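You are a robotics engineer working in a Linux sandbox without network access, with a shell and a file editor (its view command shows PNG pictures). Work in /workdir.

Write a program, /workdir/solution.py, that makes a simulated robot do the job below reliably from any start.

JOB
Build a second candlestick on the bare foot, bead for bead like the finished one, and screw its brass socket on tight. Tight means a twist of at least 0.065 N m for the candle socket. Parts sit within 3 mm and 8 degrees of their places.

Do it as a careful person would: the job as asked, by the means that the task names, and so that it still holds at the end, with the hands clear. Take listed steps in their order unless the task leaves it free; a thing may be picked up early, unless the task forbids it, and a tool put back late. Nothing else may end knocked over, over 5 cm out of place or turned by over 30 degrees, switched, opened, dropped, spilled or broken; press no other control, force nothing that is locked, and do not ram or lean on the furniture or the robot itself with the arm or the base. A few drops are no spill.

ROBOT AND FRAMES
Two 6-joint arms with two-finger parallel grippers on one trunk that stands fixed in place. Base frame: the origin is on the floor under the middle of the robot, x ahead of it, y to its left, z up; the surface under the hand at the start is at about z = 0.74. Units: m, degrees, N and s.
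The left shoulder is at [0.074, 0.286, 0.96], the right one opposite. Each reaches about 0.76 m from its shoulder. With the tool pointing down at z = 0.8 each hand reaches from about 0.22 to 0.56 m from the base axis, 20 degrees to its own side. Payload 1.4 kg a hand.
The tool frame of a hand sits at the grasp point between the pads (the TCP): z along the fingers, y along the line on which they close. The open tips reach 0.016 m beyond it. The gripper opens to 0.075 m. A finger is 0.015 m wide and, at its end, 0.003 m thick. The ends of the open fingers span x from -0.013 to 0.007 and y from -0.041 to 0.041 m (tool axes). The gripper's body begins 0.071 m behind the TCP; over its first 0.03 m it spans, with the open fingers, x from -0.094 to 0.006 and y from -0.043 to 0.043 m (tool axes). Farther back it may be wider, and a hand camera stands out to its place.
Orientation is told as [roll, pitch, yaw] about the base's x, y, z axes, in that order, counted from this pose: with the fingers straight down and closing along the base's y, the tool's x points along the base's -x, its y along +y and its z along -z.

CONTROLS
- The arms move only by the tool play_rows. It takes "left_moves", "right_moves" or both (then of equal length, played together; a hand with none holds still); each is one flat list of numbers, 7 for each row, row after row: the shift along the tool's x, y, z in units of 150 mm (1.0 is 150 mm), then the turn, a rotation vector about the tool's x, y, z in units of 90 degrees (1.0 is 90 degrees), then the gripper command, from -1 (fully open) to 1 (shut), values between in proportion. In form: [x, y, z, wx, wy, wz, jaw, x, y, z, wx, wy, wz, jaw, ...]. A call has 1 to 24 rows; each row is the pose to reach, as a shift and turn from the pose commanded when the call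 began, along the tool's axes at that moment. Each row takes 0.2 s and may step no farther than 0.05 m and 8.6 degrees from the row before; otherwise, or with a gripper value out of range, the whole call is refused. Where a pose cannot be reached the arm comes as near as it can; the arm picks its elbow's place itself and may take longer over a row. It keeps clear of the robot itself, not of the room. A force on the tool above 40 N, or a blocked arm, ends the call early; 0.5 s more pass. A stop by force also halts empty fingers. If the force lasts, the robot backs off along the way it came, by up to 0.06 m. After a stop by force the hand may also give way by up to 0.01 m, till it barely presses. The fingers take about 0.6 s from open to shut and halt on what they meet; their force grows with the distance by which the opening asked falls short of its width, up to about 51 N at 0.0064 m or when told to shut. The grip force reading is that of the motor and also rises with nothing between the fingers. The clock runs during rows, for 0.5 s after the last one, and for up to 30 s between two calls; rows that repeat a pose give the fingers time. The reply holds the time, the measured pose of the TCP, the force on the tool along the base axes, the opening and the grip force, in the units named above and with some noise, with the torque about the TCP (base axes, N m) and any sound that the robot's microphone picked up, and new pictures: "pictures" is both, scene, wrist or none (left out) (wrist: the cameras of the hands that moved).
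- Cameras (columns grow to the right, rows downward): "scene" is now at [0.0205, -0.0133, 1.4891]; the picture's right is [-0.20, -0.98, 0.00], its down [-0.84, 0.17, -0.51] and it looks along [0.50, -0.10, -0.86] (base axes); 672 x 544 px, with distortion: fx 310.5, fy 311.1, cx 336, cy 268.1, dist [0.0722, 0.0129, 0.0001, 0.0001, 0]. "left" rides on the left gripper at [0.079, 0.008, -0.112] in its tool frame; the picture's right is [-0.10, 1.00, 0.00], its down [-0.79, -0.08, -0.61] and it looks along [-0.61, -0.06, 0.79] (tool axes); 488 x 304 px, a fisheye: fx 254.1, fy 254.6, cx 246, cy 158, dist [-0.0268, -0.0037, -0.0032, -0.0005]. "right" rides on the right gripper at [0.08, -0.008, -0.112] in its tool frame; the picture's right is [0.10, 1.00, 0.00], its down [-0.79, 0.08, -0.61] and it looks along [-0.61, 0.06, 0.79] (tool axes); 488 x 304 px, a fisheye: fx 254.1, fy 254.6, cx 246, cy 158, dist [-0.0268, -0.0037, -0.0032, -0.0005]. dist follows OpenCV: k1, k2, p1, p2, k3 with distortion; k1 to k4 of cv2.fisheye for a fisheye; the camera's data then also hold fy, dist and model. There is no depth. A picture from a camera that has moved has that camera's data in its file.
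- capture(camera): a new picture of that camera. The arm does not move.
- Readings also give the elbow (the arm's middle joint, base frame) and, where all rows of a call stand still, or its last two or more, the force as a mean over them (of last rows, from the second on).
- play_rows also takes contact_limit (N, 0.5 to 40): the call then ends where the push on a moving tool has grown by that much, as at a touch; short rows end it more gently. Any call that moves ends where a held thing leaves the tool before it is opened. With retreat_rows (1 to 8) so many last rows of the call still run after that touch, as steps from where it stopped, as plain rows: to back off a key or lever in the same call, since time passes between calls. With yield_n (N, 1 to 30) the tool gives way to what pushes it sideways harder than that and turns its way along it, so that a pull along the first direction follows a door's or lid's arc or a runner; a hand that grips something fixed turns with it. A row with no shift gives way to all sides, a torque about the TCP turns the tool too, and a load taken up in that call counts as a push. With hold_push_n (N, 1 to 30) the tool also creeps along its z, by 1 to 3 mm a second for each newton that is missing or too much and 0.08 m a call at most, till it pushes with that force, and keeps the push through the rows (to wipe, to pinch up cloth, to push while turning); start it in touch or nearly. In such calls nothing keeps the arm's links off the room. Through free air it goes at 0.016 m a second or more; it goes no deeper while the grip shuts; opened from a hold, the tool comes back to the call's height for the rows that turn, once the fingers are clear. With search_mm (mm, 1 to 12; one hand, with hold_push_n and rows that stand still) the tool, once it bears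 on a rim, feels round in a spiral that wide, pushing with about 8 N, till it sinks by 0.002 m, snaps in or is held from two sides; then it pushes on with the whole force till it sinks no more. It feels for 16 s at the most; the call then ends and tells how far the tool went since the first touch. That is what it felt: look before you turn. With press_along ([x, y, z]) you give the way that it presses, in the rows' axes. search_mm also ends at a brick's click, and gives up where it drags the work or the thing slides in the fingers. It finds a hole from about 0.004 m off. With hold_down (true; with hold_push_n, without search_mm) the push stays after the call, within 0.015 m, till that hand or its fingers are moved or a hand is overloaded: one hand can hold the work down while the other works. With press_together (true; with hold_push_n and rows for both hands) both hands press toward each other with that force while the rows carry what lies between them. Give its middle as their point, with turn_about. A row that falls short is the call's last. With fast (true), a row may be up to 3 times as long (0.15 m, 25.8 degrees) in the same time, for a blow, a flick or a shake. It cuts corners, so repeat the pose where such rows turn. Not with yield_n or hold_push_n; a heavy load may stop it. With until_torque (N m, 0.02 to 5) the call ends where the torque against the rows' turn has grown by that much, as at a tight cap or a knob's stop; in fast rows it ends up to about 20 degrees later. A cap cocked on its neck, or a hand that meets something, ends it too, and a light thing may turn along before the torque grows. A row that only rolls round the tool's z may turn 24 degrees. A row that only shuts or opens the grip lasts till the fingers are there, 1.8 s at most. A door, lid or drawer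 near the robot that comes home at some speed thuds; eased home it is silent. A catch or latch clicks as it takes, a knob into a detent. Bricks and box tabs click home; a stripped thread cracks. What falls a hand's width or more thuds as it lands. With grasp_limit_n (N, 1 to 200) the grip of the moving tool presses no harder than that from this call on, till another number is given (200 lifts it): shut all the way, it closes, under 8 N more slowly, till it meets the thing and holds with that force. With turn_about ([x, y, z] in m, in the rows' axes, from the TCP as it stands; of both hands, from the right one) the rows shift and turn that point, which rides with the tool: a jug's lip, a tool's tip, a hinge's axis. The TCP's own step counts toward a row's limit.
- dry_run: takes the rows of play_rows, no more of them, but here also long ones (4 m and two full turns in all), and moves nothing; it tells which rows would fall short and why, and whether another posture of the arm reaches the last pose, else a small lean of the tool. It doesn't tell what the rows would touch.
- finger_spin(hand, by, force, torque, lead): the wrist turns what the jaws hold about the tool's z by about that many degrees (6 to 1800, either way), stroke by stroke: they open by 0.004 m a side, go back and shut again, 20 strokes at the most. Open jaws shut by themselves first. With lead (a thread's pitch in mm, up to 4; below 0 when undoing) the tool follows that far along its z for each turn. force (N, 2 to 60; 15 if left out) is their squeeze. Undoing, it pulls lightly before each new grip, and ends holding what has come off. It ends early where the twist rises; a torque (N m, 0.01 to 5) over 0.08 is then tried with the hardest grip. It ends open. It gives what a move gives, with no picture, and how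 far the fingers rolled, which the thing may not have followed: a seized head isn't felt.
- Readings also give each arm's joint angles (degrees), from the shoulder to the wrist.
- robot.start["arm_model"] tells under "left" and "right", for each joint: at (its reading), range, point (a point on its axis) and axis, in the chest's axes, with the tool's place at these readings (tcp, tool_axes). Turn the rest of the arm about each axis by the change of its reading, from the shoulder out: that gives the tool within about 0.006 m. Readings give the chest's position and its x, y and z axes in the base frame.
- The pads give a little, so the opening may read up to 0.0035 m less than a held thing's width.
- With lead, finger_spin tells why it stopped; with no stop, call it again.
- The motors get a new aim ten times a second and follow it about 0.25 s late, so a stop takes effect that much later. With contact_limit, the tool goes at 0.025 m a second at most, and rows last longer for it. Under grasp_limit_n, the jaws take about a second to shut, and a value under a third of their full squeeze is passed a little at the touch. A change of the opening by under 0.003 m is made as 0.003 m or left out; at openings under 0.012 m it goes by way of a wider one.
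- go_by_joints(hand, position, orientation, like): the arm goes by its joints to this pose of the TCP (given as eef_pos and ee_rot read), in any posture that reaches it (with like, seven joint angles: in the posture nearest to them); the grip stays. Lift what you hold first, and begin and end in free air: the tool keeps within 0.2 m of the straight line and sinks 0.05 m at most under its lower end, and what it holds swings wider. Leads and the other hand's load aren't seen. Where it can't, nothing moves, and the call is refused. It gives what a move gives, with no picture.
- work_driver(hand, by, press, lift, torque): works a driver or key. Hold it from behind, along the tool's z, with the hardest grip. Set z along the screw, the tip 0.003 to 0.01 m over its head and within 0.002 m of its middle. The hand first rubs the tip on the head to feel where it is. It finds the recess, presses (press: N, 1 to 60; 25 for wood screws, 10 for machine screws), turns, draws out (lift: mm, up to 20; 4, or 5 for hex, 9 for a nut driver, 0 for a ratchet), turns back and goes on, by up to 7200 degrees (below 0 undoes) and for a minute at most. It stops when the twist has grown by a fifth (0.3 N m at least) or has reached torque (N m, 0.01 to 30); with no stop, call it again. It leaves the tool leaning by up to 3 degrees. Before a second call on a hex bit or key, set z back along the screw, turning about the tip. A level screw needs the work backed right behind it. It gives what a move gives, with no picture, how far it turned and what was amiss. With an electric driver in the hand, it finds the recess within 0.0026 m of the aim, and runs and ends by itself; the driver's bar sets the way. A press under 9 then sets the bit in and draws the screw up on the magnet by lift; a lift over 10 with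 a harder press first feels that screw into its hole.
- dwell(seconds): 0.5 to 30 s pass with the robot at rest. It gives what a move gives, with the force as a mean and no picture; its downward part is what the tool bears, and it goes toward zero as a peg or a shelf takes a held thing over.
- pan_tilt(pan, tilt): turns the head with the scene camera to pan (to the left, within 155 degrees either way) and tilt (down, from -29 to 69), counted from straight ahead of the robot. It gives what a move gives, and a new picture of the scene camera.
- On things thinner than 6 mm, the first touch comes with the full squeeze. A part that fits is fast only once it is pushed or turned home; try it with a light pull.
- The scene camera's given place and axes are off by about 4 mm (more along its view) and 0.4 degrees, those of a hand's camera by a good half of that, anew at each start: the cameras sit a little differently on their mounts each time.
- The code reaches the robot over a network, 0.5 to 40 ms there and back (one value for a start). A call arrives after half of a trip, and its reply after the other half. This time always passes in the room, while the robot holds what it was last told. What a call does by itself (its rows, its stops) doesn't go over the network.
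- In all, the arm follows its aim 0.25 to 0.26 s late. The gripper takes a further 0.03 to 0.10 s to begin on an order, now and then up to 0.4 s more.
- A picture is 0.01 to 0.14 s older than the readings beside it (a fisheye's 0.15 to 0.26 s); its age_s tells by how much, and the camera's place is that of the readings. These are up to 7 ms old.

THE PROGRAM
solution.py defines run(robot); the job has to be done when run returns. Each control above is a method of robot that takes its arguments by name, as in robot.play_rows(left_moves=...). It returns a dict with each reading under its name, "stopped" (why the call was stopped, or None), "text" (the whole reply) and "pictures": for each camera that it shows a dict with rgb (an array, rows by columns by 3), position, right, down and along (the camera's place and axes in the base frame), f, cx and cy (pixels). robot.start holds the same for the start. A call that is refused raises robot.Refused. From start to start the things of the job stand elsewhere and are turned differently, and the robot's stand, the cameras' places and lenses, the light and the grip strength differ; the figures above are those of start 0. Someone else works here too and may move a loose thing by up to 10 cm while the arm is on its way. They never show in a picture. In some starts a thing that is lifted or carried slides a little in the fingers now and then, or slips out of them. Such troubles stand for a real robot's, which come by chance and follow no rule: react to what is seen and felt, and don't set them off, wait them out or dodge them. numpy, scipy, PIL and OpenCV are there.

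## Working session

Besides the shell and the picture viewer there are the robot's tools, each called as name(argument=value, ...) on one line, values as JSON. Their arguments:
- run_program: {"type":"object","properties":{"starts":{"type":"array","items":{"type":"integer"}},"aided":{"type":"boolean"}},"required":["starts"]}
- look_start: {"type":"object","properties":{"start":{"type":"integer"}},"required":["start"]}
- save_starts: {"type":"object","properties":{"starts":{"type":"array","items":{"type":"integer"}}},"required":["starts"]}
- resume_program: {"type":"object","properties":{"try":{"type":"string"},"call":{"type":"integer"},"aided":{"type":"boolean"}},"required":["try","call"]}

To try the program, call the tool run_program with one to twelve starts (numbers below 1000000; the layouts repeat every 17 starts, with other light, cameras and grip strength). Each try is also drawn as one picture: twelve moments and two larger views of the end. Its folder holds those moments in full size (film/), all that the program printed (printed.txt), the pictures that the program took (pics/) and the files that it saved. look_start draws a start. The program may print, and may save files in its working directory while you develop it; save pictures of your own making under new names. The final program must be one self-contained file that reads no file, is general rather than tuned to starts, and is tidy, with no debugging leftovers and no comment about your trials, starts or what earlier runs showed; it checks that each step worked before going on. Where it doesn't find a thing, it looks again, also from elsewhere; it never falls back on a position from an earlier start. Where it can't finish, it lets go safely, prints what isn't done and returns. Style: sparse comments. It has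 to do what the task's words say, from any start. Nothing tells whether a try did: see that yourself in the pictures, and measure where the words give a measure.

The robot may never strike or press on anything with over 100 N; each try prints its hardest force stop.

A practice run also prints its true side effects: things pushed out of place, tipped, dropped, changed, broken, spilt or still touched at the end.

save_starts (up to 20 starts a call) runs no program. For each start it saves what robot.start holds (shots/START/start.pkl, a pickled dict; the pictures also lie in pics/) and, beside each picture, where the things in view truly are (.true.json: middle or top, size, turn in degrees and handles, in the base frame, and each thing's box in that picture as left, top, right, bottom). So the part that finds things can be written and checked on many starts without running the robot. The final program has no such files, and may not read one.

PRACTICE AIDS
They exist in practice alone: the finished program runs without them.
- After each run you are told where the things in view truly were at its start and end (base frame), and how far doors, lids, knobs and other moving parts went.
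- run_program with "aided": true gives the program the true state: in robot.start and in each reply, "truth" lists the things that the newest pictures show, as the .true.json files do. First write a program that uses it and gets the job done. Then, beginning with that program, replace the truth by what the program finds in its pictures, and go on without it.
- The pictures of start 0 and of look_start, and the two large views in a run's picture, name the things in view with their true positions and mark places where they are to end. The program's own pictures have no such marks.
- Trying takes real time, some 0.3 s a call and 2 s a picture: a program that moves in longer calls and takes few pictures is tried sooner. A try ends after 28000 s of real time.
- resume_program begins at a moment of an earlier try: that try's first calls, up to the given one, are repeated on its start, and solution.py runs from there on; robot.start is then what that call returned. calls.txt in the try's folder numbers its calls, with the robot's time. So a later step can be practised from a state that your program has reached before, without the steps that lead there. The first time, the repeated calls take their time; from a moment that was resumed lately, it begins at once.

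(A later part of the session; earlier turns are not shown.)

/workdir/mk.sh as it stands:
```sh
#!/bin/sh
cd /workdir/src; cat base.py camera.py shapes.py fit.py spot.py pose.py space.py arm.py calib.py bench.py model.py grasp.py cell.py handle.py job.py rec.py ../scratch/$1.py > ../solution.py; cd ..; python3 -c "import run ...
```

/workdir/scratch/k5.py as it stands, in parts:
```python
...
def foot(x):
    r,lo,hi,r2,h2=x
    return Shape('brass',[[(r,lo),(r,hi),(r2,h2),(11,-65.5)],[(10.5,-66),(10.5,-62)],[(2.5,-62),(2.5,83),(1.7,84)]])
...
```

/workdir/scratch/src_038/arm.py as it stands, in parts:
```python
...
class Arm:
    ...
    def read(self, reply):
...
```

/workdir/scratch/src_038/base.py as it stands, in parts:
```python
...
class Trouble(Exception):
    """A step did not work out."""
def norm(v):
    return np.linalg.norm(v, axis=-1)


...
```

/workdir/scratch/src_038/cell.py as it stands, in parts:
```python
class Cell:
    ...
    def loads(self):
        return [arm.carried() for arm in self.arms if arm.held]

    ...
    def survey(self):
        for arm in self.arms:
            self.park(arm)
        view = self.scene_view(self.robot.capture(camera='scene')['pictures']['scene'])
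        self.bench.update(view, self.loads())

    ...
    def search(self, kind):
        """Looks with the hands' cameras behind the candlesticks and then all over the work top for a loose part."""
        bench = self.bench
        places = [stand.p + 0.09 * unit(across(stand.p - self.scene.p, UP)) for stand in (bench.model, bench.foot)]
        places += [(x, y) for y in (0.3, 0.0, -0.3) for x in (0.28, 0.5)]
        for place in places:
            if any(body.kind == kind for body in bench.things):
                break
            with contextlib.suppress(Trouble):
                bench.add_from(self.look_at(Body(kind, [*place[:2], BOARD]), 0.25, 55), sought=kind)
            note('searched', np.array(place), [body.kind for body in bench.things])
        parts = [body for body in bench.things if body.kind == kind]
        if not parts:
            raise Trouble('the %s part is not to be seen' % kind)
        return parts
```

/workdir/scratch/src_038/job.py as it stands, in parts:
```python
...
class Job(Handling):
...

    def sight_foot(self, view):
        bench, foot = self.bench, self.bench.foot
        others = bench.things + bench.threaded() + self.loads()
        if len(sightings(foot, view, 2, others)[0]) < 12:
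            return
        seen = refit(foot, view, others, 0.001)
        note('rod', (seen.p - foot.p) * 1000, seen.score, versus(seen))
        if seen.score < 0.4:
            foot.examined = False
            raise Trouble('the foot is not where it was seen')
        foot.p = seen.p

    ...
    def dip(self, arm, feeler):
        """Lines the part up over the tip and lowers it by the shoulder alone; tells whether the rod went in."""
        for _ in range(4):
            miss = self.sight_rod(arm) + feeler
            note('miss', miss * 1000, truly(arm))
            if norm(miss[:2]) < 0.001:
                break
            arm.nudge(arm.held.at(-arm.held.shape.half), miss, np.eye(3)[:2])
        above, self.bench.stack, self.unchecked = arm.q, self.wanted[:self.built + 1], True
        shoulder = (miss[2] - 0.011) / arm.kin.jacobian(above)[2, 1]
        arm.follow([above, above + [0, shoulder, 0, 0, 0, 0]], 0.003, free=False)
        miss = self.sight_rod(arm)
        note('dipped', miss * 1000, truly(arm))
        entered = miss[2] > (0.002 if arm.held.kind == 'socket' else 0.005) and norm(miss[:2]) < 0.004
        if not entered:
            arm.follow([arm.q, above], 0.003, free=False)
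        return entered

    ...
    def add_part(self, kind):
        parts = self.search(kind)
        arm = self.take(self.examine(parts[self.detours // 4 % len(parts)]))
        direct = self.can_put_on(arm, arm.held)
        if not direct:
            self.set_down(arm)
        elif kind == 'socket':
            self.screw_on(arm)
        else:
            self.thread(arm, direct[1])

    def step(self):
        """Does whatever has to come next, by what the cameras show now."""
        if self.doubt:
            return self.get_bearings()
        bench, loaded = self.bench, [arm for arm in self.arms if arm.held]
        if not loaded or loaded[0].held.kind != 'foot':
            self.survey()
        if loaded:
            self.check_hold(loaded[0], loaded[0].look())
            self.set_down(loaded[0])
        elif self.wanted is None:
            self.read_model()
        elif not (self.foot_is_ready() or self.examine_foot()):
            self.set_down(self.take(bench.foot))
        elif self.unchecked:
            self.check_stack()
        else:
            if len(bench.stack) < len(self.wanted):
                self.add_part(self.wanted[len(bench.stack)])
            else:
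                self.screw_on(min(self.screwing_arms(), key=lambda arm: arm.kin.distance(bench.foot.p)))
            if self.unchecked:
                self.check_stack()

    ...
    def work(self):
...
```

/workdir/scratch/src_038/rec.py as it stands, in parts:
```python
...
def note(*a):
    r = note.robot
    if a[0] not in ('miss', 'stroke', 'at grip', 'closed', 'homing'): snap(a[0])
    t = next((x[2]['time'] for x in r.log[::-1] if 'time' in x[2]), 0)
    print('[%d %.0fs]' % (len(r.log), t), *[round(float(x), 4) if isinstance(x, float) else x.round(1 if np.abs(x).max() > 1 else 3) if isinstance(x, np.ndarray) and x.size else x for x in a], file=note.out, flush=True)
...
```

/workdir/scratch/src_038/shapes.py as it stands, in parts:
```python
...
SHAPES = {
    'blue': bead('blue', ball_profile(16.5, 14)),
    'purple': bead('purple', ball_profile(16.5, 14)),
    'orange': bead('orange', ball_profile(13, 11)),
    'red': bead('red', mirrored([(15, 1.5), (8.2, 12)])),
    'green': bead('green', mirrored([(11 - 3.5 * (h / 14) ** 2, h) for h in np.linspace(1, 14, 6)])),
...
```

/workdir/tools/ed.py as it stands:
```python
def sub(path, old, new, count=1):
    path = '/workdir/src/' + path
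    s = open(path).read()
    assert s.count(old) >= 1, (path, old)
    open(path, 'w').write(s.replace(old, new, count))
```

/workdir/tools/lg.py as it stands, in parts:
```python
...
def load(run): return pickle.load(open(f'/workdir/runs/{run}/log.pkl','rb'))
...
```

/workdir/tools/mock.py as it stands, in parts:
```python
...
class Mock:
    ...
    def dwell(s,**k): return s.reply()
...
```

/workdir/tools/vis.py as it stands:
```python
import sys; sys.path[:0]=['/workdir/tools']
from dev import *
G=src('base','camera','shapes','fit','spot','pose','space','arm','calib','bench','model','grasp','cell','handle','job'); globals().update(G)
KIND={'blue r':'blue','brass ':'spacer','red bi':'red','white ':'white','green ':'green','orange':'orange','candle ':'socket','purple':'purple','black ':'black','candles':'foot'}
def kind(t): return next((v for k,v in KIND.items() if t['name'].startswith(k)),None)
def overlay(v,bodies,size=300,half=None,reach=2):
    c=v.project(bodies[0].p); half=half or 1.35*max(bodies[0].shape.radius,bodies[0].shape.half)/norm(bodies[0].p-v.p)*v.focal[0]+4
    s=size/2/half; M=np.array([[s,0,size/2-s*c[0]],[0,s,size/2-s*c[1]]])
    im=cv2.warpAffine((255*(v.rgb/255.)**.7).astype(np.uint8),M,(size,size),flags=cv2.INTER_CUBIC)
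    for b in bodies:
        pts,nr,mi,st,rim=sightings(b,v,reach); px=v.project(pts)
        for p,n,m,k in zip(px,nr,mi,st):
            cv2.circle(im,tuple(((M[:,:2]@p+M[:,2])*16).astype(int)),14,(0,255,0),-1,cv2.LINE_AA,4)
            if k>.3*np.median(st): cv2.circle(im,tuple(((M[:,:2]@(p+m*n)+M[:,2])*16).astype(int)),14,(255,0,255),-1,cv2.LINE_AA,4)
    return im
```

```bash
cd /workdir && python3 - <<'E'
import sys; sys.path.insert(0,'tools')
from ed import sub
sub('job.py','''        above, self.bench.stack, self.unchecked = arm.q, self.wanted[:self.built + 1], True
''','''        above = arm.q
        self.expect_on_rod()
''')
sub('job.py','''    def sight_foot(self, view):
''','''    def expect_on_rod(self):
        """Counts the part that is due as on the rod, till a look has settled it."""
        self.bench.stack, self.unchecked = self.wanted[:self.built + 1], True

    def sight_foot(self, view):
''')
sub('job.py','''        parts = self.search(kind)
        arm = self.take''','''        parts = self.search(kind)
        if not parts:
            self.expect_on_rod()
            raise Trouble('the %s part is not to be seen' % kind)
        arm = self.take''')
sub('cell.py','''        parts = [body for body in bench.things if body.kind == kind]
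        if not parts:
            raise Trouble('the %s part is not to be seen' % kind)
        return parts
''','''        return [body for body in bench.things if body.kind == kind]
''')
sub('job.py','''        if not loaded or loaded[0].held.kind != 'foot':
            self.survey()
''','''        dropped = [arm.lost for arm in self.arms if arm.lost and arm.lost.kind != 'foot']
        if any(norm((part.p - bench.foot.p)[:2]) < 0.1 for part in dropped):
            self.expect_on_rod()
        if not loaded or loaded[0].held.kind != 'foot':
            self.survey()
''')
E
diff -r src scratch/src_038; grep -n "lost" src/*.py; grep -h "left the tool\|slipped" runs/03[1-8]*/printed.txt | sort | uniq -c
```

```text
diff -r src/cell.py scratch/src_038/cell.py
156c156,159
<         return [body for body in bench.things if body.kind == kind]
---
>         parts = [body for body in bench.things if body.kind == kind]
>         if not parts:
>             raise Trouble('the %s part is not to be seen' % kind)
>         return parts
diff -r src/job.py scratch/src_038/job.py
37,40d36
<     def expect_on_rod(self):
<         """Counts the part that is due as on the rod, till a look has settled it."""
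<         self.bench.stack, self.unchecked = self.wanted[:self.built + 1], True
< 
68,69c64
<         above = arm.q
<         self.expect_on_rod()
---
>         above, self.bench.stack, self.unchecked = arm.q, self.wanted[:self.built + 1], True
185,187d179
<         if not parts:
<             self.expect_on_rod()
<             raise Trouble('the %s part is not to be seen' % kind)
202,204d193
<         dropped = [arm.lost for arm in self.arms if arm.lost and arm.lost.kind != 'foot']
<         if any(norm((part.p - bench.foot.p)[:2]) < 0.1 for part in dropped):
<             self.expect_on_rod()
src/arm.py:25:        self.held, self.source, self.lost, self.burden = None, None, None, 0.0
src/arm.py:186:        self.lost = self.held and self.carried()
src/cell.py:50:        lost, arm.lost = arm.lost, None
src/cell.py:51:        if lost and lost.kind == 'foot':
src/cell.py:52:            self.bench.foot = Body('foot', [*lost.p[:2], BOARD + TIP])
src/job.py:202:        dropped = [arm.lost for arm in self.arms if arm.lost and arm.lost.kind != 'foot']
      1 Setback: the left arm was stopped: stopped in row 21 (left hand): the held thing left the tool.
      2 Setback: the left arm was stopped: stopped in row 7 (left hand): the held thing left the tool.
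```

```bash
cd /workdir && cat > tools/embed.py <<'E'
# embed.py RUN INDEX WHAT > scratch/eN.py : experiment that continues from a snapshot (use with resume_program)
import sys,pickle,base64,zlib
S=pickle.load(open('/workdir/runs/%s/snaps.pkl'%sys.argv[1],'rb'))
s=[s for s in S if s[0]==int(sys.argv[2]) and s[1]==sys.argv[3]][-1]
print('''

import base64, zlib
def rebuild(x, memo):
    if id(x) in memo: return memo[id(x)]
    if isinstance(x, (list, tuple)): return type(x)(rebuild(y, memo) for y in x)
    if isinstance(x, dict) and '__class' in x:
        C = globals()[x['__class']]; o = memo[id(x)] = C.__new__(C)
        for k, v in x.items(): setattr(o, k, rebuild(v, memo))
        if C is Body: o.shape = SHAPES[o.kind]
        if C is View: o.rgb = np.zeros((304, 488, 3) if o.fisheye else (544, 672, 3), np.uint8)
        if C is Job: o.rng = np.random.default_rng(0)
        return o
    return x
def experiment(robot):
    job = note.job = rebuild(pickle.loads(zlib.decompress(base64.b64decode(%r))), {})
    job.robot = robot; reply = robot.dwell(seconds=0.5)
    for a in job.arms: a.robot = robot; a.read(reply)
    job.troubled = True
    job.work()
'''%base64.b64encode(zlib.compress(pickle.dumps(s[2]))))
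E
python3 tools/embed.py 038_start1009 238 TROUBLE > scratch/e16.py; ./mk.sh e16
```

```text
(no output)
```

resume_program(try="038_start1009", call=236, aided=true)

```text
start 1009: the program ran to its end; ended at 1442 s after 361 calls; force stops 0; side effects: none; picture: runs/039_start1009/film.png
truly, at the start (base frame, m): candlestick foot middle [0.561, -0.064, 0.834], turned 95.0 degrees; blue round bead middle [0.413, -0.17, 0.764], turned -142.0 degrees; brass spacer bead middle [0.574, 0.015, 0.755], turned 172.0 degrees; red bicone bead middle [0.391, -0.11, 0.752], turned 171.0 degrees; white disc bead middle [0.441, 0.171, 0.754], turned -105.0 degrees; green barrel bead middle [0.475, -0.044, 0.764], turned 128.0 degrees; brass spacer bead middle [0.424, 0.028, 0.755], turned -6.0 degrees; orange round bead middle [0.58, -0.294, 0.761], turned 178.0 degrees; candle socket middle [0.527, -0.199, 0.769], turned 27.0 degrees; finished candlestick middle [0.557, 0.109, 0.848], turned -89.0 degrees; black barrel bead middle [0.507, 0.018, 0.764], turned -89.0 degrees; purple round bead middle [0.455, -0.295, 0.764], turned -89.0 degrees; blue project board middle [0.51, -0.082, 0.745], turned -89.0 degrees
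truly, at the end (base frame, m): candlestick foot middle [0.352, 0.311, 0.824], turned 153.0 degrees; blue round bead middle [0.353, 0.312, 0.776], turned -56.0 degrees; brass spacer bead middle [0.353, 0.311, 0.87], turned -178.0 degrees; red bicone bead middle [0.351, 0.311, 0.813], turned 168.0 degrees; white disc bead middle [0.351, 0.311, 0.831], turned -34.0 degrees; green barrel bead middle [0.353, 0.311, 0.851], turned 163.0 degrees; brass spacer bead middle [0.352, 0.311, 0.795], turned 5.0 degrees; orange round bead middle [0.352, 0.311, 0.887], turned -101.0 degrees; candle socket middle [0.352, 0.311, 0.917], turned 150.0 degrees; purple round bead middle [0.455, -0.295, 0.764], turned -89.0 degrees
Setback: the right arm was stopped: stopped in row 9 (right hand): the held thing left the tool.
The candlestick is built and its socket is tight.
```

```bash
cd /workdir; ./mk.sh e14; cat tools/troubles.sh; head -30 tools/audit.py
```

```text
#!/bin/sh
for r in runs/$1; do echo "$r: $(grep TROUBLE $r/notes.txt | sed -E 's/^\[([0-9]+) [0-9]+s\] TROUBLE (the )?/\1 /; s/stopped in row.*hand.: //; s/; the commanded.*//; s/ +$//' | awk '{i=$1; $1=""; if ($0==p) printf ",%s", i; else printf " |%s @%s", $0, i; p=$0}' | cut -c1-700)"; done
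# per aided run: fixed things disturbed, how long the run was, count of set-downs, max force readings
import sys,glob,os,re; sys.path.insert(0,'/workdir/tools')
from vis import *
for d in sorted(glob.glob('/workdir/runs/'+sys.argv[1])):
    run=os.path.basename(d); L=load(run); seen={}; sounds=[]; fm=0
    for i,(n,kw,r,t) in enumerate(L):
        for x in r.get('truth') or []:
            if x['name'][:5] in('purpl','black','finis') or 'board' in x['name']: seen.setdefault(x['name'][:8],[]).append([*x['centre'],x['tilt']])
        m=re.search(r'.*(thud|crack|click|sound|heard).*',r.get('text',''))
        if m: sounds.append((i+1,m.group(0)[:40]))
        for s in('left','right'): fm=max(fm,norm(np.array(r.get(s+'_ft_force',[0,0,0]),float)))
    txt=open(d+'/notes.txt').read()
    print(run,{k:(int(norm(np.array(v)[:,:3]-v[0][:3]).max()*1000),int(np.ptp(np.array(v)[:,3]))) for k,v in seen.items() if norm(np.array(v)[:,:3]-v[0][:3]).max()>0.0016 or np.ptp(np.array(v)[:,3])>1},
          'downs',txt.count('set down'),'dips',txt.count('dipped'),'F %.0f'%fm,sounds)
```

run_program(starts=[400,401,402,403,404,405,406,407,408,409,410,411], aided=true)

```text
start 400: the program ran to its end; ended at 1255 s after 517 calls; force stops 0; side effects: none; picture: runs/040_start400/film.png
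truly, at the start (base frame, m): candlestick foot middle [0.341, -0.056, 0.832], turned 161.0 degrees; blue round bead middle [0.444, -0.352, 0.754], turned 163.0 degrees; brass spacer bead middle [0.347, -0.156, 0.752], turned -103.0 degrees; red bicone bead middle [0.468, -0.01, 0.762], turned -102.0 degrees; white disc bead middle [0.389, 0.038, 0.756], turned -94.0 degrees; green barrel bead middle [0.478, -0.187, 0.764], turned 1.0 degrees; brass spacer bead middle [0.454, -0.133, 0.755], turned 117.0 degrees; orange round bead middle [0.56, -0.144, 0.761], turned -29.0 degrees; candle socket middle [0.568, 0.042, 0.769], turned -156.0 degrees; purple round bead middle [0.39, -0.258, 0.764], turned -94.0 degrees; black barrel bead middle [0.473, 0.048, 0.764], turned -94.0 degrees; blue project board middle [0.466, -0.051, 0.745], turned -94.0 degrees; finished candlestick middle [0.532, 0.134, 0.848], turned -94.0 degrees
truly, at the end (base frame, m): candlestick foot middle [0.315, -0.015, 0.824], turned 125.0 degrees; blue round bead middle [0.315, -0.014, 0.776], turned -171.0 degrees; brass spacer bead middle [0.314, -0.015, 0.795], turned -156.0 degrees; red bicone bead middle [0.315, -0.015, 0.813], turned -25.0 degrees; white disc bead middle [0.315, -0.015, 0.831], turned -174.0 degrees; brass spacer bead middle [0.315, -0.014, 0.87], turned 112.0 degrees; candle socket middle [0.315, -0.015, 0.917], turned -116.0 degrees; purple round bead middle [0.39, -0.258, 0.764], turned -94.0 degrees
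The candlestick is built and its socket is tight.

start 401: the program ran to its end; ended at 1422 s after 596 calls; force stops 0; side effects: none; picture: runs/040_start401/film.png
truly, at the start (base frame, m): candlestick foot middle [0.503, -0.124, 0.834], turned 160.0 degrees; blue round bead middle [0.311, -0.156, 0.764], turned -149.0 degrees; brass spacer bead middle [0.363, 0.001, 0.755], turned -44.0 degrees; red bicone bead middle [0.293, -0.222, 0.752], turned -69.0 degrees; white disc bead middle [0.458, -0.019, 0.756], turned -65.0 degrees; green barrel bead middle [0.374, -0.149, 0.764], turned 177.0 degrees; brass spacer bead middle [0.489, -0.265, 0.755], turned -60.0 degrees; orange round bead middle [0.355, 0.165, 0.761], turned 101.0 degrees; candle socket middle [0.3, -0.039, 0.76], turned -59.0 degrees; purple round bead middle [0.352, -0.256, 0.764], turned -92.0 degrees; black barrel bead middle [0.422, 0.054, 0.764], turned -92.0 degrees; finished candlestick middle [0.476, 0.142, 0.848], turned -92.0 degrees; blue project board middle [0.418, -0.046, 0.745], turned -92.0 degrees
truly, at the end (base frame, m): candlestick foot middle [0.26, 0.197, 0.824], turned -161.0 degrees; blue round bead middle [0.26, 0.196, 0.776], turned -9.0 degrees; brass spacer bead middle [0.26, 0.197, 0.795], turned -31.0 degrees; red bicone bead middle [0.26, 0.198, 0.813], turned 107.0 degrees; white disc bead middle [0.259, 0.197, 0.831], turned 50.0 degrees; green barrel bead middle [0.26, 0.198, 0.851], turned 172.0 degrees; brass spacer bead middle [0.26, 0.198, 0.87], turned 70.0 degrees; orange round bead middle [0.26, 0.198, 0.887], turned 155.0 degrees; candle socket middle [0.26, 0.197, 0.917], turned 56.0 degrees; purple round bead middle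 [0.352, -0.256, 0.764], turned -92.0 degrees
Setback: the spacer part is not where it was seen.
Setback: the left arm was stopped: stopped in row 16 (left hand): the held thing left the tool.
Setback: the socket part is not where it was seen.
The candlestick is built and its socket is tight.

start 402: the program ran to its end; ended at 1312 s after 533 calls; force stops 0; side effects: none; picture: runs/040_start402/film.png
truly, at the start (base frame, m): candlestick foot middle [0.432, -0.126, 0.834], turned -17.0 degrees; blue round bead middle [0.403, 0.134, 0.764], turned -28.0 degrees; brass spacer bead middle [0.3, 0.254, 0.755], turned 11.0 degrees; red bicone bead middle [0.416, 0.039, 0.762], turned 53.0 degrees; white disc bead middle [0.296, 0.197, 0.756], turned -93.0 degrees; green barrel bead middle [0.295, -0.067, 0.764], turned 109.0 degrees; brass spacer bead middle [0.302, -0.022, 0.755], turned 90.0 degrees; orange round bead middle [0.27, 0.057, 0.761], turned 35.0 degrees; candle socket middle [0.269, 0.141, 0.769], turned -4.0 degrees; finished candlestick middle [0.409, 0.22, 0.848], turned -93.0 degrees; black barrel bead middle [0.352, 0.133, 0.764], turned -93.0 degrees; purple round bead middle [0.274, -0.175, 0.764], turned -93.0 degrees; blue project board middle [0.346, 0.033, 0.745], turned -93.0 degrees
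truly, at the end (base frame, m): candlestick foot middle [0.396, -0.279, 0.824], turned -43.0 degrees; blue round bead middle [0.396, -0.28, 0.776], turned -27.0 degrees; brass spacer bead middle [0.397, -0.28, 0.87], turned -139.0 degrees; red bicone bead middle [0.395, -0.279, 0.813], turned -80.0 degrees; white disc bead middle [0.395, -0.279, 0.831], turned -173.0 degrees; green barrel bead middle [0.396, -0.279, 0.851], turned 62.0 degrees; brass spacer bead middle [0.397, -0.279, 0.795], turned 33.0 degrees; orange round bead middle [0.397, -0.28, 0.887], turned -58.0 degrees; candle socket middle [0.396, -0.279, 0.917], turned 72.0 degrees; finished candlestick middle [0.409, 0.22, 0.848], turned -93.0 degrees; purple round bead middle [0.274, -0.175, 0.764], turned -93.0 degrees; black barrel bead middle [0.352, 0.133, 0.764], turned -93.0 degrees
The candlestick is built and its socket is tight.

start 403: the program ran to its end; ended at 1642 s after 699 calls; force stops 0; side effects: none; picture: runs/040_start403/film.png
truly, at the start (base frame, m): candlestick foot middle [0.432, 0.265, 0.832], turned -82.0 degrees; blue round bead middle [0.423, -0.051, 0.764], turned -143.0 degrees; brass spacer bead middle [0.4, 0.005, 0.751], turned -170.0 degrees; red bicone bead middle [0.435, 0.144, 0.762], turned 42.0 degrees; white disc bead middle [0.472, 0.087, 0.756], turned 102.0 degrees; green barrel bead middle [0.633, 0.052, 0.751], turned -178.0 degrees; brass spacer bead middle [0.51, -0.038, 0.755], turned -13.0 degrees; orange round bead middle [0.615, -0.086, 0.761], turned 162.0 degrees; candle socket middle [0.576, -0.196, 0.769], turned 7.0 degrees; finished candlestick middle [0.572, 0.182, 0.848], turned -92.0 degrees; black barrel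 bead middle [0.517, 0.093, 0.764], turned -92.0 degrees; blue project board middle [0.514, -0.007, 0.745], turned -92.0 degrees; purple round bead middle [0.447, -0.217, 0.764], turned -92.0 degrees
truly, at the end (base frame, m): candlestick foot middle [0.347, 0.224, 0.824], turned -134.0 degrees; blue round bead middle [0.348, 0.224, 0.776], turned 155.0 degrees; brass spacer bead middle [0.347, 0.223, 0.795], turned -163.0 degrees; red bicone bead middle [0.347, 0.225, 0.813], turned 88.0 degrees; white disc bead middle [0.347, 0.224, 0.831], turned 93.0 degrees; green barrel bead middle [0.347, 0.224, 0.851], turned 39.0 degrees; brass spacer bead middle [0.347, 0.224, 0.87], turned 19.0 degrees; orange round bead middle [0.346, 0.224, 0.887], turned -159.0 degrees; candle socket middle [0.347, 0.224, 0.917], turned 142.0 degrees; purple round bead middle [0.447, -0.217, 0.764], turned -92.0 degrees
Setback: the left arm was stopped: stopped in row 7 (left hand): the held thing left the tool.
The candlestick is built and its socket is tight.

start 404: the program ran to its end; ended at 1379 s after 570 calls; force stops 0; side effects: none; picture: runs/040_start404/film.png
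truly, at the start (base frame, m): candlestick foot middle [0.394, 0.033, 0.834], turned -2.0 degrees; blue round bead middle [0.267, 0.125, 0.764], turned -78.0 degrees; brass spacer bead middle [0.256, 0.048, 0.75], turned -133.0 degrees; red bicone bead middle [0.477, -0.165, 0.762], turned -8.0 degrees; white disc bead middle [0.287, 0.242, 0.756], turned -87.0 degrees; green barrel bead middle [0.277, -0.206, 0.754], turned -174.0 degrees; brass spacer bead middle [0.277, -0.13, 0.752], turned -138.0 degrees; orange round bead middle [0.317, -0.073, 0.761], turned -101.0 degrees; candle socket middle [0.416, -0.192, 0.769], turned 21.0 degrees; finished candlestick middle [0.41, 0.218, 0.848], turned -85.0 degrees; black barrel bead middle [0.366, 0.124, 0.764], turned -85.0 degrees; blue project board middle [0.375, 0.025, 0.745], turned -85.0 degrees; purple round bead middle [0.333, -0.192, 0.764], turned -85.0 degrees
truly, at the end (base frame, m): candlestick foot middle [0.347, -0.362, 0.824], turned -63.0 degrees; blue round bead middle [0.348, -0.362, 0.776], turned 151.0 degrees; brass spacer bead middle [0.348, -0.362, 0.795], turned -162.0 degrees; red bicone bead middle [0.348, -0.361, 0.813], turned -52.0 degrees; white disc bead middle [0.346, -0.363, 0.831], turned -132.0 degrees; green barrel bead middle [0.347, -0.362, 0.851], turned 166.0 degrees; brass spacer bead middle [0.347, -0.363, 0.87], turned -98.0 degrees; orange round bead middle [0.347, -0.362, 0.887], turned -161.0 degrees; candle socket middle [0.347, -0.362, 0.917], turned 54.0 degrees; finished candlestick middle [0.41, 0.218, 0.848], turned -85.0 degrees; purple round bead middle [0.333, -0.192, 0.764], turned -85.0 degrees
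The candlestick is built and its socket is tight.

start 405: the program ran to its end; ended at 1345 s after 568 calls; force stops 0; side effects: none; picture: runs/040_start405/film.png
truly, at the start (base frame, m): candlestick foot middle [0.576, -0.045, 0.834], turned 79.0 degrees; blue round bead middle [0.277, -0.207, 0.757], turned 83.0 degrees; brass spacer bead middle [0.396, 0.109, 0.755], turned 121.0 degrees; red bicone bead middle [0.398, -0.04, 0.762], turned 155.0 degrees; white disc bead middle [0.381, -0.174, 0.756], turned 102.0 degrees; green barrel bead middle [0.475, -0.215, 0.764], turned 85.0 degrees; brass spacer bead middle [0.442, -0.152, 0.755], turned -85.0 degrees; orange round bead middle [0.577, -0.229, 0.761], turned 69.0 degrees; candle socket middle [0.508, -0.161, 0.769], turned -68.0 degrees; purple round bead middle [0.421, -0.284, 0.764], turned -88.0 degrees; black barrel bead middle [0.47, 0.03, 0.764], turned -88.0 degrees; finished candlestick middle [0.518, 0.122, 0.848], turned -88.0 degrees; blue project board middle [0.473, -0.07, 0.745], turned -88.0 degrees
truly, at the end (base frame, m): candlestick foot middle [0.303, 0.041, 0.824], turned 102.0 degrees; blue round bead middle [0.303, 0.042, 0.776], turned 176.0 degrees; brass spacer bead middle [0.303, 0.041, 0.795], turned 121.0 degrees; red bicone bead middle [0.303, 0.04, 0.813], turned 81.0 degrees; white disc bead middle [0.303, 0.041, 0.831], turned 159.0 degrees; green barrel bead middle [0.302, 0.042, 0.851], turned 87.0 degrees; brass spacer bead middle [0.302, 0.041, 0.87], turned -24.0 degrees; orange round bead middle [0.303, 0.042, 0.887], turned 103.0 degrees; candle socket middle [0.303, 0.041, 0.917], turned -40.0 degrees; purple round bead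 middle [0.421, -0.284, 0.764], turned -88.0 degrees
Setback: the white part is not where it was seen.
The candlestick is built and its socket is tight.

start 406: the program ran to its end; ended at 1391 s after 594 calls; force stops 0; side effects: none; picture: runs/040_start406/film.png
truly, at the start (base frame, m): candlestick foot middle [0.597, 0.08, 0.834], turned 90.0 degrees; blue round bead middle [0.36, 0.262, 0.754], turned -57.0 degrees; brass spacer bead middle [0.401, 0.137, 0.751], turned 135.0 degrees; red bicone bead middle [0.395, 0.027, 0.752], turned -148.0 degrees; white disc bead middle [0.427, 0.204, 0.756], turned -113.0 degrees; green barrel bead middle [0.608, -0.134, 0.764], turned -14.0 degrees; brass spacer bead middle [0.582, 0.159, 0.755], turned 60.0 degrees; orange round bead middle [0.461, 0.05, 0.761], turned 21.0 degrees; candle socket middle [0.517, -0.134, 0.769], turned -128.0 degrees; finished candlestick middle [0.567, 0.237, 0.848], turned -90.0 degrees; black barrel bead middle [0.515, 0.147, 0.764], turned -90.0 degrees; purple round bead middle [0.455, -0.165, 0.764], turned -90.0 degrees; blue project board middle [0.515, 0.047, 0.745], turned -90.0 degrees
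truly, at the end (base frame, m): candlestick foot middle [0.363, -0.254, 0.824], turned 45.0 degrees; blue round bead middle [0.363, -0.254, 0.776], turned -155.0 degrees; brass spacer bead middle [0.362, -0.254, 0.795], turned 131.0 degrees; red bicone bead middle [0.363, -0.253, 0.813], turned -147.0 degrees; white disc bead middle [0.363, -0.253, 0.831], turned -167.0 degrees; green barrel bead middle [0.363, -0.254, 0.851], turned -29.0 degrees; brass spacer bead middle [0.363, -0.255, 0.87], turned 17.0 degrees; orange round bead middle [0.362, -0.254, 0.887], turned -129.0 degrees; candle socket middle [0.363, -0.254, 0.917], turned -64.0 degrees; purple round bead middle [0.455, -0.165, 0.764], turned -90.0 degrees
Setback: the fingers do not get round the socket part.
The candlestick is built and its socket is tight.

start 407: the program ran to its end; ended at 1273 s after 539 calls; force stops 0; side effects: none; picture: runs/040_start407/film.png
truly, at the start (base frame, m): candlestick foot middle [0.412, -0.091, 0.834], turned -89.0 degrees; blue round bead middle [0.469, -0.272, 0.764], turned 152.0 degrees; brass spacer bead middle [0.256, 0.126, 0.753], turned 50.0 degrees; red bicone bead middle [0.285, -0.214, 0.762], turned -89.0 degrees; white disc bead middle [0.462, 0.008, 0.756], turned 165.0 degrees; green barrel bead middle [0.451, -0.32, 0.764], turned -180.0 degrees; brass spacer bead middle [0.263, -0.262, 0.751], turned 99.0 degrees; orange round bead middle [0.373, -0.3, 0.761], turned 30.0 degrees; candle socket middle [0.404, -0.241, 0.769], turned 18.0 degrees; finished candlestick middle [0.419, 0.099, 0.848], turned -89.0 degrees; black barrel bead middle [0.369, 0.008, 0.764], turned -89.0 degrees; blue project board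 middle [0.372, -0.092, 0.745], turned -89.0 degrees; purple round bead middle [0.318, -0.306, 0.764], turned -89.0 degrees
truly, at the end (base frame, m): candlestick foot middle [0.327, -0.104, 0.834], turned -87.0 degrees; blue round bead middle [0.327, -0.103, 0.786], turned 160.0 degrees; brass spacer bead middle [0.326, -0.103, 0.805], turned 89.0 degrees; red bicone bead middle [0.327, -0.104, 0.823], turned -69.0 degrees; white disc bead middle [0.326, -0.104, 0.841], turned 170.0 degrees; green barrel bead middle [0.326, -0.103, 0.861], turned -143.0 degrees; brass spacer bead middle [0.327, -0.105, 0.88], turned 170.0 degrees; orange round bead middle [0.326, -0.104, 0.897], turned 132.0 degrees; candle socket middle [0.327, -0.104, 0.927], turned 109.0 degrees; purple round bead middle [0.318, -0.306, 0.764], turned -89.0 degrees
The candlestick is built and its socket is tight.

start 408: the program ran to its end; ended at 1270 s after 526 calls; force stops 0; side effects: none; picture: runs/040_start408/film.png
truly, at the start (base frame, m): candlestick foot middle [0.493, -0.074, 0.834], turned -90.0 degrees; blue round bead middle [0.482, -0.306, 0.764], turned -47.0 degrees; brass spacer bead middle [0.407, -0.034, 0.755], turned 4.0 degrees; red bicone bead middle [0.258, -0.185, 0.752], turned -60.0 degrees; white disc bead middle [0.364, 0.111, 0.756], turned -81.0 degrees; green barrel bead middle [0.299, -0.063, 0.754], turned -167.0 degrees; brass spacer bead middle [0.345, 0.057, 0.755], turned -96.0 degrees; orange round bead middle [0.346, -0.114, 0.761], turned 62.0 degrees; candle socket middle [0.533, -0.222, 0.761], turned 115.0 degrees; blue project board middle [0.418, -0.096, 0.745], turned -92.0 degrees; black barrel bead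 middle [0.422, 0.004, 0.764], turned -92.0 degrees; purple round bead middle [0.35, -0.305, 0.764], turned -92.0 degrees; finished candlestick middle [0.477, 0.092, 0.848], turned -92.0 degrees
truly, at the end (base frame, m): candlestick foot middle [0.248, 0.114, 0.824], turned -59.0 degrees; blue round bead middle [0.248, 0.115, 0.776], turned 13.0 degrees; brass spacer bead middle [0.248, 0.114, 0.87], turned 74.0 degrees; red bicone bead middle [0.248, 0.114, 0.813], turned -65.0 degrees; white disc bead middle [0.248, 0.114, 0.831], turned -41.0 degrees; green barrel bead middle [0.248, 0.115, 0.851], turned 138.0 degrees; brass spacer bead middle [0.248, 0.114, 0.795], turned -98.0 degrees; orange round bead middle [0.247, 0.115, 0.887], turned -38.0 degrees; candle socket middle [0.248, 0.114, 0.917], turned 174.0 degrees; purple round bead middle [0.349, -0.305, 0.764], turned -92.0 degrees
The candlestick is built and its socket is tight.

start 409: the program ran to its end; ended at 1314 s after 570 calls; force stops 0; side effects: none; picture: runs/040_start409/film.png
truly, at the start (base frame, m): candlestick foot middle [0.313, -0.026, 0.834], turned 1.0 degrees; blue round bead middle [0.253, 0.164, 0.757], turned 36.0 degrees; brass spacer bead middle [0.45, 0.069, 0.755], turned -16.0 degrees; red bicone bead middle [0.417, -0.187, 0.762], turned -47.0 degrees; white disc bead middle [0.362, 0.063, 0.756], turned -144.0 degrees; green barrel bead middle [0.423, -0.037, 0.764], turned 72.0 degrees; brass spacer bead middle [0.311, 0.301, 0.751], turned 162.0 degrees; orange round bead middle [0.297, -0.143, 0.751], turned -169.0 degrees; candle socket middle [0.483, -0.105, 0.769], turned -60.0 degrees; finished candlestick middle [0.467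, 0.237, 0.848], turned -90.0 degrees; purple round bead middle [0.355, -0.165, 0.764], turned -90.0 degrees; black barrel bead middle [0.415, 0.147, 0.764], turned -90.0 degrees; blue project board middle [0.415, 0.047, 0.745], turned -90.0 degrees
truly, at the end (base frame, m): candlestick foot middle [0.248, 0.018, 0.824], turned -21.0 degrees; blue round bead middle [0.248, 0.018, 0.776], turned 31.0 degrees; brass spacer bead middle [0.249, 0.018, 0.87], turned -86.0 degrees; red bicone bead middle [0.249, 0.019, 0.813], turned -41.0 degrees; white disc bead middle [0.248, 0.018, 0.831], turned 162.0 degrees; green barrel bead middle [0.249, 0.018, 0.851], turned 100.0 degrees; brass spacer bead middle [0.248, 0.018, 0.795], turned 118.0 degrees; orange round bead middle [0.249, 0.018, 0.887], turned -97.0 degrees; candle socket middle [0.248, 0.018, 0.917], turned 13.0 degrees; finished candlestick middle [0.467, 0.237, 0.848], turned -90.0 degrees; purple round bead middle [0.355, -0.165, 0.764], turned -90.0 degrees
The candlestick is built and its socket is tight.

start 410: the program ran to its end; ended at 1425 s after 588 calls; force stops 0; side effects: none; picture: runs/040_start410/film.png
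truly, at the start (base frame, m): candlestick foot middle [0.589, 0.094, 0.834], turned -16.0 degrees; blue round bead middle [0.403, 0.119, 0.764], turned -103.0 degrees; brass spacer bead middle [0.396, 0.27, 0.755], turned 162.0 degrees; red bicone bead middle [0.499, -0.003, 0.762], turned 14.0 degrees; white disc bead middle [0.633, -0.002, 0.746], turned -108.0 degrees; green barrel bead middle [0.541, -0.241, 0.754], turned 163.0 degrees; brass spacer bead middle [0.398, 0.039, 0.755], turned 113.0 degrees; orange round bead middle [0.458, 0.273, 0.761], turned 119.0 degrees; candle socket middle [0.419, -0.077, 0.769], turned -94.0 degrees; black barrel bead middle [0.498, 0.153, 0.764], turned -88.0 degrees; finished candlestick middle [0.548, 0.245, 0.848], turned -88.0 degrees; blue project board middle [0.501, 0.053, 0.745], turned -88.0 degrees; purple round bead middle [0.447, -0.16, 0.764], turned -88.0 degrees
truly, at the end (base frame, m): candlestick foot middle [0.358, -0.239, 0.824], turned -51.0 degrees; blue round bead middle [0.358, -0.238, 0.776], turned -144.0 degrees; brass spacer bead middle [0.359, -0.239, 0.795], turned 74.0 degrees; red bicone bead middle [0.358, -0.239, 0.813], turned -10.0 degrees; white disc bead middle [0.358, -0.239, 0.831], turned -115.0 degrees; green barrel bead middle [0.358, -0.24, 0.851], turned -114.0 degrees; brass spacer bead middle [0.358, -0.239, 0.87], turned 147.0 degrees; orange round bead middle [0.357, -0.239, 0.887], turned -114.0 degrees; candle socket middle [0.358, -0.239, 0.917], turned -49.0 degrees
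The candlestick is built and its socket is tight.

start 411: the program ran to its end; ended at 1717 s after 703 calls; force stops 0; side effects: none; picture: runs/040_start411/film.png
truly, at the start (base frame, m): candlestick foot middle [0.461, -0.05, 0.834], turned 165.0 degrees; blue round bead middle [0.233, -0.268, 0.757], turned -100.0 degrees; brass spacer bead middle [0.368, -0.059, 0.755], turned -177.0 degrees; red bicone bead middle [0.465, -0.197, 0.762], turned -150.0 degrees; white disc bead middle [0.255, 0.069, 0.754], turned -178.0 degrees; green barrel bead middle [0.483, -0.138, 0.754], turned 37.0 degrees; brass spacer bead middle [0.252, -0.175, 0.751], turned 41.0 degrees; orange round bead middle [0.228, 0.166, 0.753], turned 152.0 degrees; candle socket middle [0.291, -0.058, 0.769], turned -152.0 degrees; purple round bead middle [0.305, -0.265, 0.764], turned -90.0 degrees; finished candlestick middle [0.417, 0.137, 0.848], turned -90.0 degrees; black barrel bead middle [0.365, 0.047, 0.764], turned -90.0 degrees; blue project board middle [0.365, -0.053, 0.745], turned -90.0 degrees
truly, at the end (base frame, m): candlestick foot middle [0.311, 0.285, 0.824], turned -180.0 degrees; blue round bead middle [0.312, 0.284, 0.776], turned 148.0 degrees; brass spacer bead middle [0.312, 0.285, 0.87], turned 134.0 degrees; red bicone bead middle [0.311, 0.284, 0.813], turned 31.0 degrees; white disc bead middle [0.312, 0.285, 0.831], turned -127.0 degrees; green barrel bead middle [0.312, 0.284, 0.851], turned 164.0 degrees; brass spacer bead middle [0.312, 0.284, 0.795], turned 88.0 degrees; orange round bead middle [0.312, 0.284, 0.887], turned 133.0 degrees; candle socket middle [0.311, 0.285, 0.917], turned -85.0 degrees; purple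 round bead middle [0.305, -0.265, 0.764], turned -90.0 degrees
The candlestick is built and its socket is tight.
```

```bash
cd /workdir; sh tools/troubles.sh '040*'; python3 tools/audit.py '040*'; python3 - <<'E'
import sys; sys.path.insert(0,'/workdir/tools')
from lg import *
L=load('040_start400'); last={}
for n,kw,r,t in L:
    for x in r.get('truth') or []:
        if x['name'][:5] in('green','orang'): last[x['name']]=x['centre']
print(last)
E
```

```text
runs/040_start400: 
runs/040_start401:  | spacer part is not where it was seen @279 | left arm was stopped: the held thing left the tool @380 | socket part is not where it was seen @385
runs/040_start402: 
runs/040_start403:  | left arm was stopped: the held thing left the tool @399
runs/040_start404: 
runs/040_start405:  | white part is not where it was seen @207
runs/040_start406:  | fingers do not get round the socket part @399
runs/040_start407: 
runs/040_start408: 
runs/040_start409: 
runs/040_start410: 
runs/040_start411: 
040_start400 {} downs 2 dips 8 F 12 []
040_start401 {} downs 4 dips 8 F 13 []
040_start402 {} downs 3 dips 8 F 10 []
040_start403 {} downs 8 dips 8 F 11 []
040_start404 {} downs 4 dips 8 F 11 []
040_start405 {} downs 2 dips 11 F 16 []
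040_start406 {} downs 4 dips 8 F 13 []
040_start407 {} downs 3 dips 8 F 10 []
040_start408 {} downs 2 dips 8 F 12 []
040_start409 {} downs 2 dips 10 F 11 []
040_start410 {} downs 5 dips 8 F 17 []
040_start411 {} downs 9 dips 8 F 11 []
{'green barrel bead': [0.315, -0.015, 0.851], 'orange round bead': [0.315, -0.015, 0.887]}
```

```bash
cd /workdir && for s in 403 411; do echo == $s; grep -E "\] (grip|set down|TROUBLE|lowered)" runs/040_start$s/notes.txt | cut -c1-110 | sed -E 's/ true .*//' | tr '\n' ';' | sed -E 's/\[([0-9]+) [0-9]+s\]/\1/g' | fold -w 220; echo; done; echo == 406; n=$(grep -n "TROUBLE" runs/040_start406/notes.txt | head -1 | cut -d: -f1); sed -n "$((n-9)),$((n+10))p" runs/040_start406/notes.txt | cut -c1-150
```

```text
== 403
63 grip foot left 20 False 0.039 0.4502 7.3713;72 set down 2.9456 [0.348 0.221 0.855] 0.0;90 grip blue left 0 False 0.057 0.4182 0.5022;112 lowered;126 grip spacer left 0 False 0.05 1.0417 1.1642;151 lowered;164 grip red
 left 0 False 0.054 0.2393 0.3119;193 lowered;204 grip white left 10 False 0.056 0.3118 0.8982;219 lowered;233 grip green left 45 True 0.0526 4.2629 17.777;243 set down 5.4918 [0.439 0.146 0.766] 89.3741;256 grip green l
eft 0 True 0.0527 0.1953 13.2976;265 set down 5.545 [0.44  0.151 0.765] 76.159;279 grip green right -50 False 0.046 1.8639 7.6539;290 set down 5.0572 [0.439 0.148 0.77 ] 88.7004;303 grip green right -50 False 0.046 0.762
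3 6.7389;315 set down 5.2495 [0.438 0.148 0.768] 87.8142;328 grip green right -40 False 0.046 0.8959 6.6514;341 set down 1.0564 [0.318 0.013 0.761] 9.8809;352 grip green left 0 False 0.046 0.0513 0.1987;374 lowered;385 g
rip spacer left 20 False 0.05 1.5686 2.7185;399 TROUBLE the left arm was stopped: stopped in row 7 (left hand): the held thing left the tool ;404 grip spacer left 20 False 0.05 0.4468 1.5131;424 lowered;437 grip orange r
ight 40 False 0.05 0.7057 5.3351;447 set down 0.5515 [0.366 0.026 0.757] 0.0;457 grip orange left 0 False 0.05 0.0343 0.1079;478 lowered;490 grip socket right 20 False 0.052 0.3514 5.0496;500 set down 0.6392 [0.35  0.01 
 0.775] 0.0;510 grip socket left 0 False 0.052 0.0523 0.1131;
== 411
63 grip foot left 20 False 0.039 0.3679 7.9565;75 set down 3.6331 [0.319 0.29  0.856] 0.0;94 grip blue right 90 False 0.057 1.8214 12.0378;104 set down 6.2638 [0.3   0.02  0.772] 89.507;117 grip blue right -50 False 0.04
7 3.2423 9.4772;129 set down 2.3363 [0.308 0.012 0.77 ] 19.5993;142 grip blue left 0 False 0.057 0.2935 0.5919;169 lowered;182 grip spacer left 60 False 0.05 3.4185 9.4047;195 set down 1.795 [0.299 0.025 0.766] 14.6116;2
06 grip spacer left 0 False 0.05 0.3048 0.4059;222 lowered;235 grip red right 0 False 0.054 0.1896 5.2953;247 set down 1.0558 [0.299 0.021 0.768] 0.0;258 grip red left 0 False 0.054 0.2464 0.3188;278 lowered;292 grip whi
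te left -50 False 0.056 1.9976 7.9781;303 set down 1.2717 [0.442 0.31  0.759] 10.062;312 grip white left 0 False 0.056 0.0187 0.1187;331 lowered;344 grip green right 10 False 0.046 1.1069 5.684;354 set down 0.6317 [0.29 
 0.031 0.772] 0.0;365 grip green left 0 False 0.046 0.1682 0.2387;381 lowered;392 grip spacer left 0 False 0.05 0.3585 0.4802;410 lowered;423 grip orange left -15 True 0.04 2.1174 15.7751;433 set down 5.5715 [0.29  0.086
 0.769] 80.9631;446 grip orange left 60 False 0.05 0.1539 5.4284;455 set down 1.1422 [0.288 0.084 0.766] 16.2755;466 grip orange left 0 False 0.05 0.0329 0.1161;487 lowered;498 grip socket left 0 False 0.052 0.0366 0.146
2;
== 406
[382 878s] shown [0.786 0.636 0.542 1.    0.786 0.909 0.864]
[386 889s] examined socket 1 [ 0.513 -0.132  0.769] 0.0078 0.7966 vs [-4.4  2.3 -0.1] t0
[386 889s] grip socket right 0 False 0.052 0.0696 0.1521
[389 898s] hover [7.  2.1 0.2] 0.6371
[390 901s] homing [-8.5  0.1 -7.4] [ 0.  -0.7 -0.8 -0.7  0.  -0. ]
[391 902s] homing [ 3.6 -0.1  4.1] [-0.  -0.   1.1 -0.3 -0.  -0. ]
[392 903s] homing [-6.8 -1.3 -6.3] [-0.2 -0.8 -0.1 -0.9 -0.  -0. ]
[393 904s] homing [-5.3  0.1 -1.6] [-0.   0.  -0.6 -0.6 -0.  -0. ]
[396 908s] homing [-2.2 -0.3 -5.3] [-0.  -0.2 -0.9  0.7 -0.  -0. ]
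[399 912s] TROUBLE the fingers do not get round the socket part 
[404 924s] examined socket 1 [ 0.513 -0.13   0.769] 0.009 0.8318 vs [-3.9  3.8 -0. ] t0
[404 924s] grip socket right 0 False 0.052 0.1235 0.1954
[407 931s] hover [5.3 0.2 0.1] 0.651
[408 934s] homing [ 0.9 -0.4  1.4] [ 0.   0.5 -0.6  0.6  0.1  0.2]
[409 934s] at grip [-0.054  0.295 -0.037] 0.6084 vs [1.5 4.4 0.1] t0
[410 938s] closed 0.0274 0.028 16.9
[412 942s] held [-1.6 -0.1 10. ] -0.1775 -0.002 [0.91, 0.87] 0.0274 vs [1.9 3.4 3.6] t1
[412 942s] range right -91.206 108.794
[415 949s] held [-1.6 -0.1 10. ] -0.1775 -0.002 [0.83, 0.82] 0.0274 vs [-6.   1.3 -0.2] t2
[415 949s] rod [-2.6 -0.4  0. ] 0.8961 vs [-6.  1.  0.] t0
```

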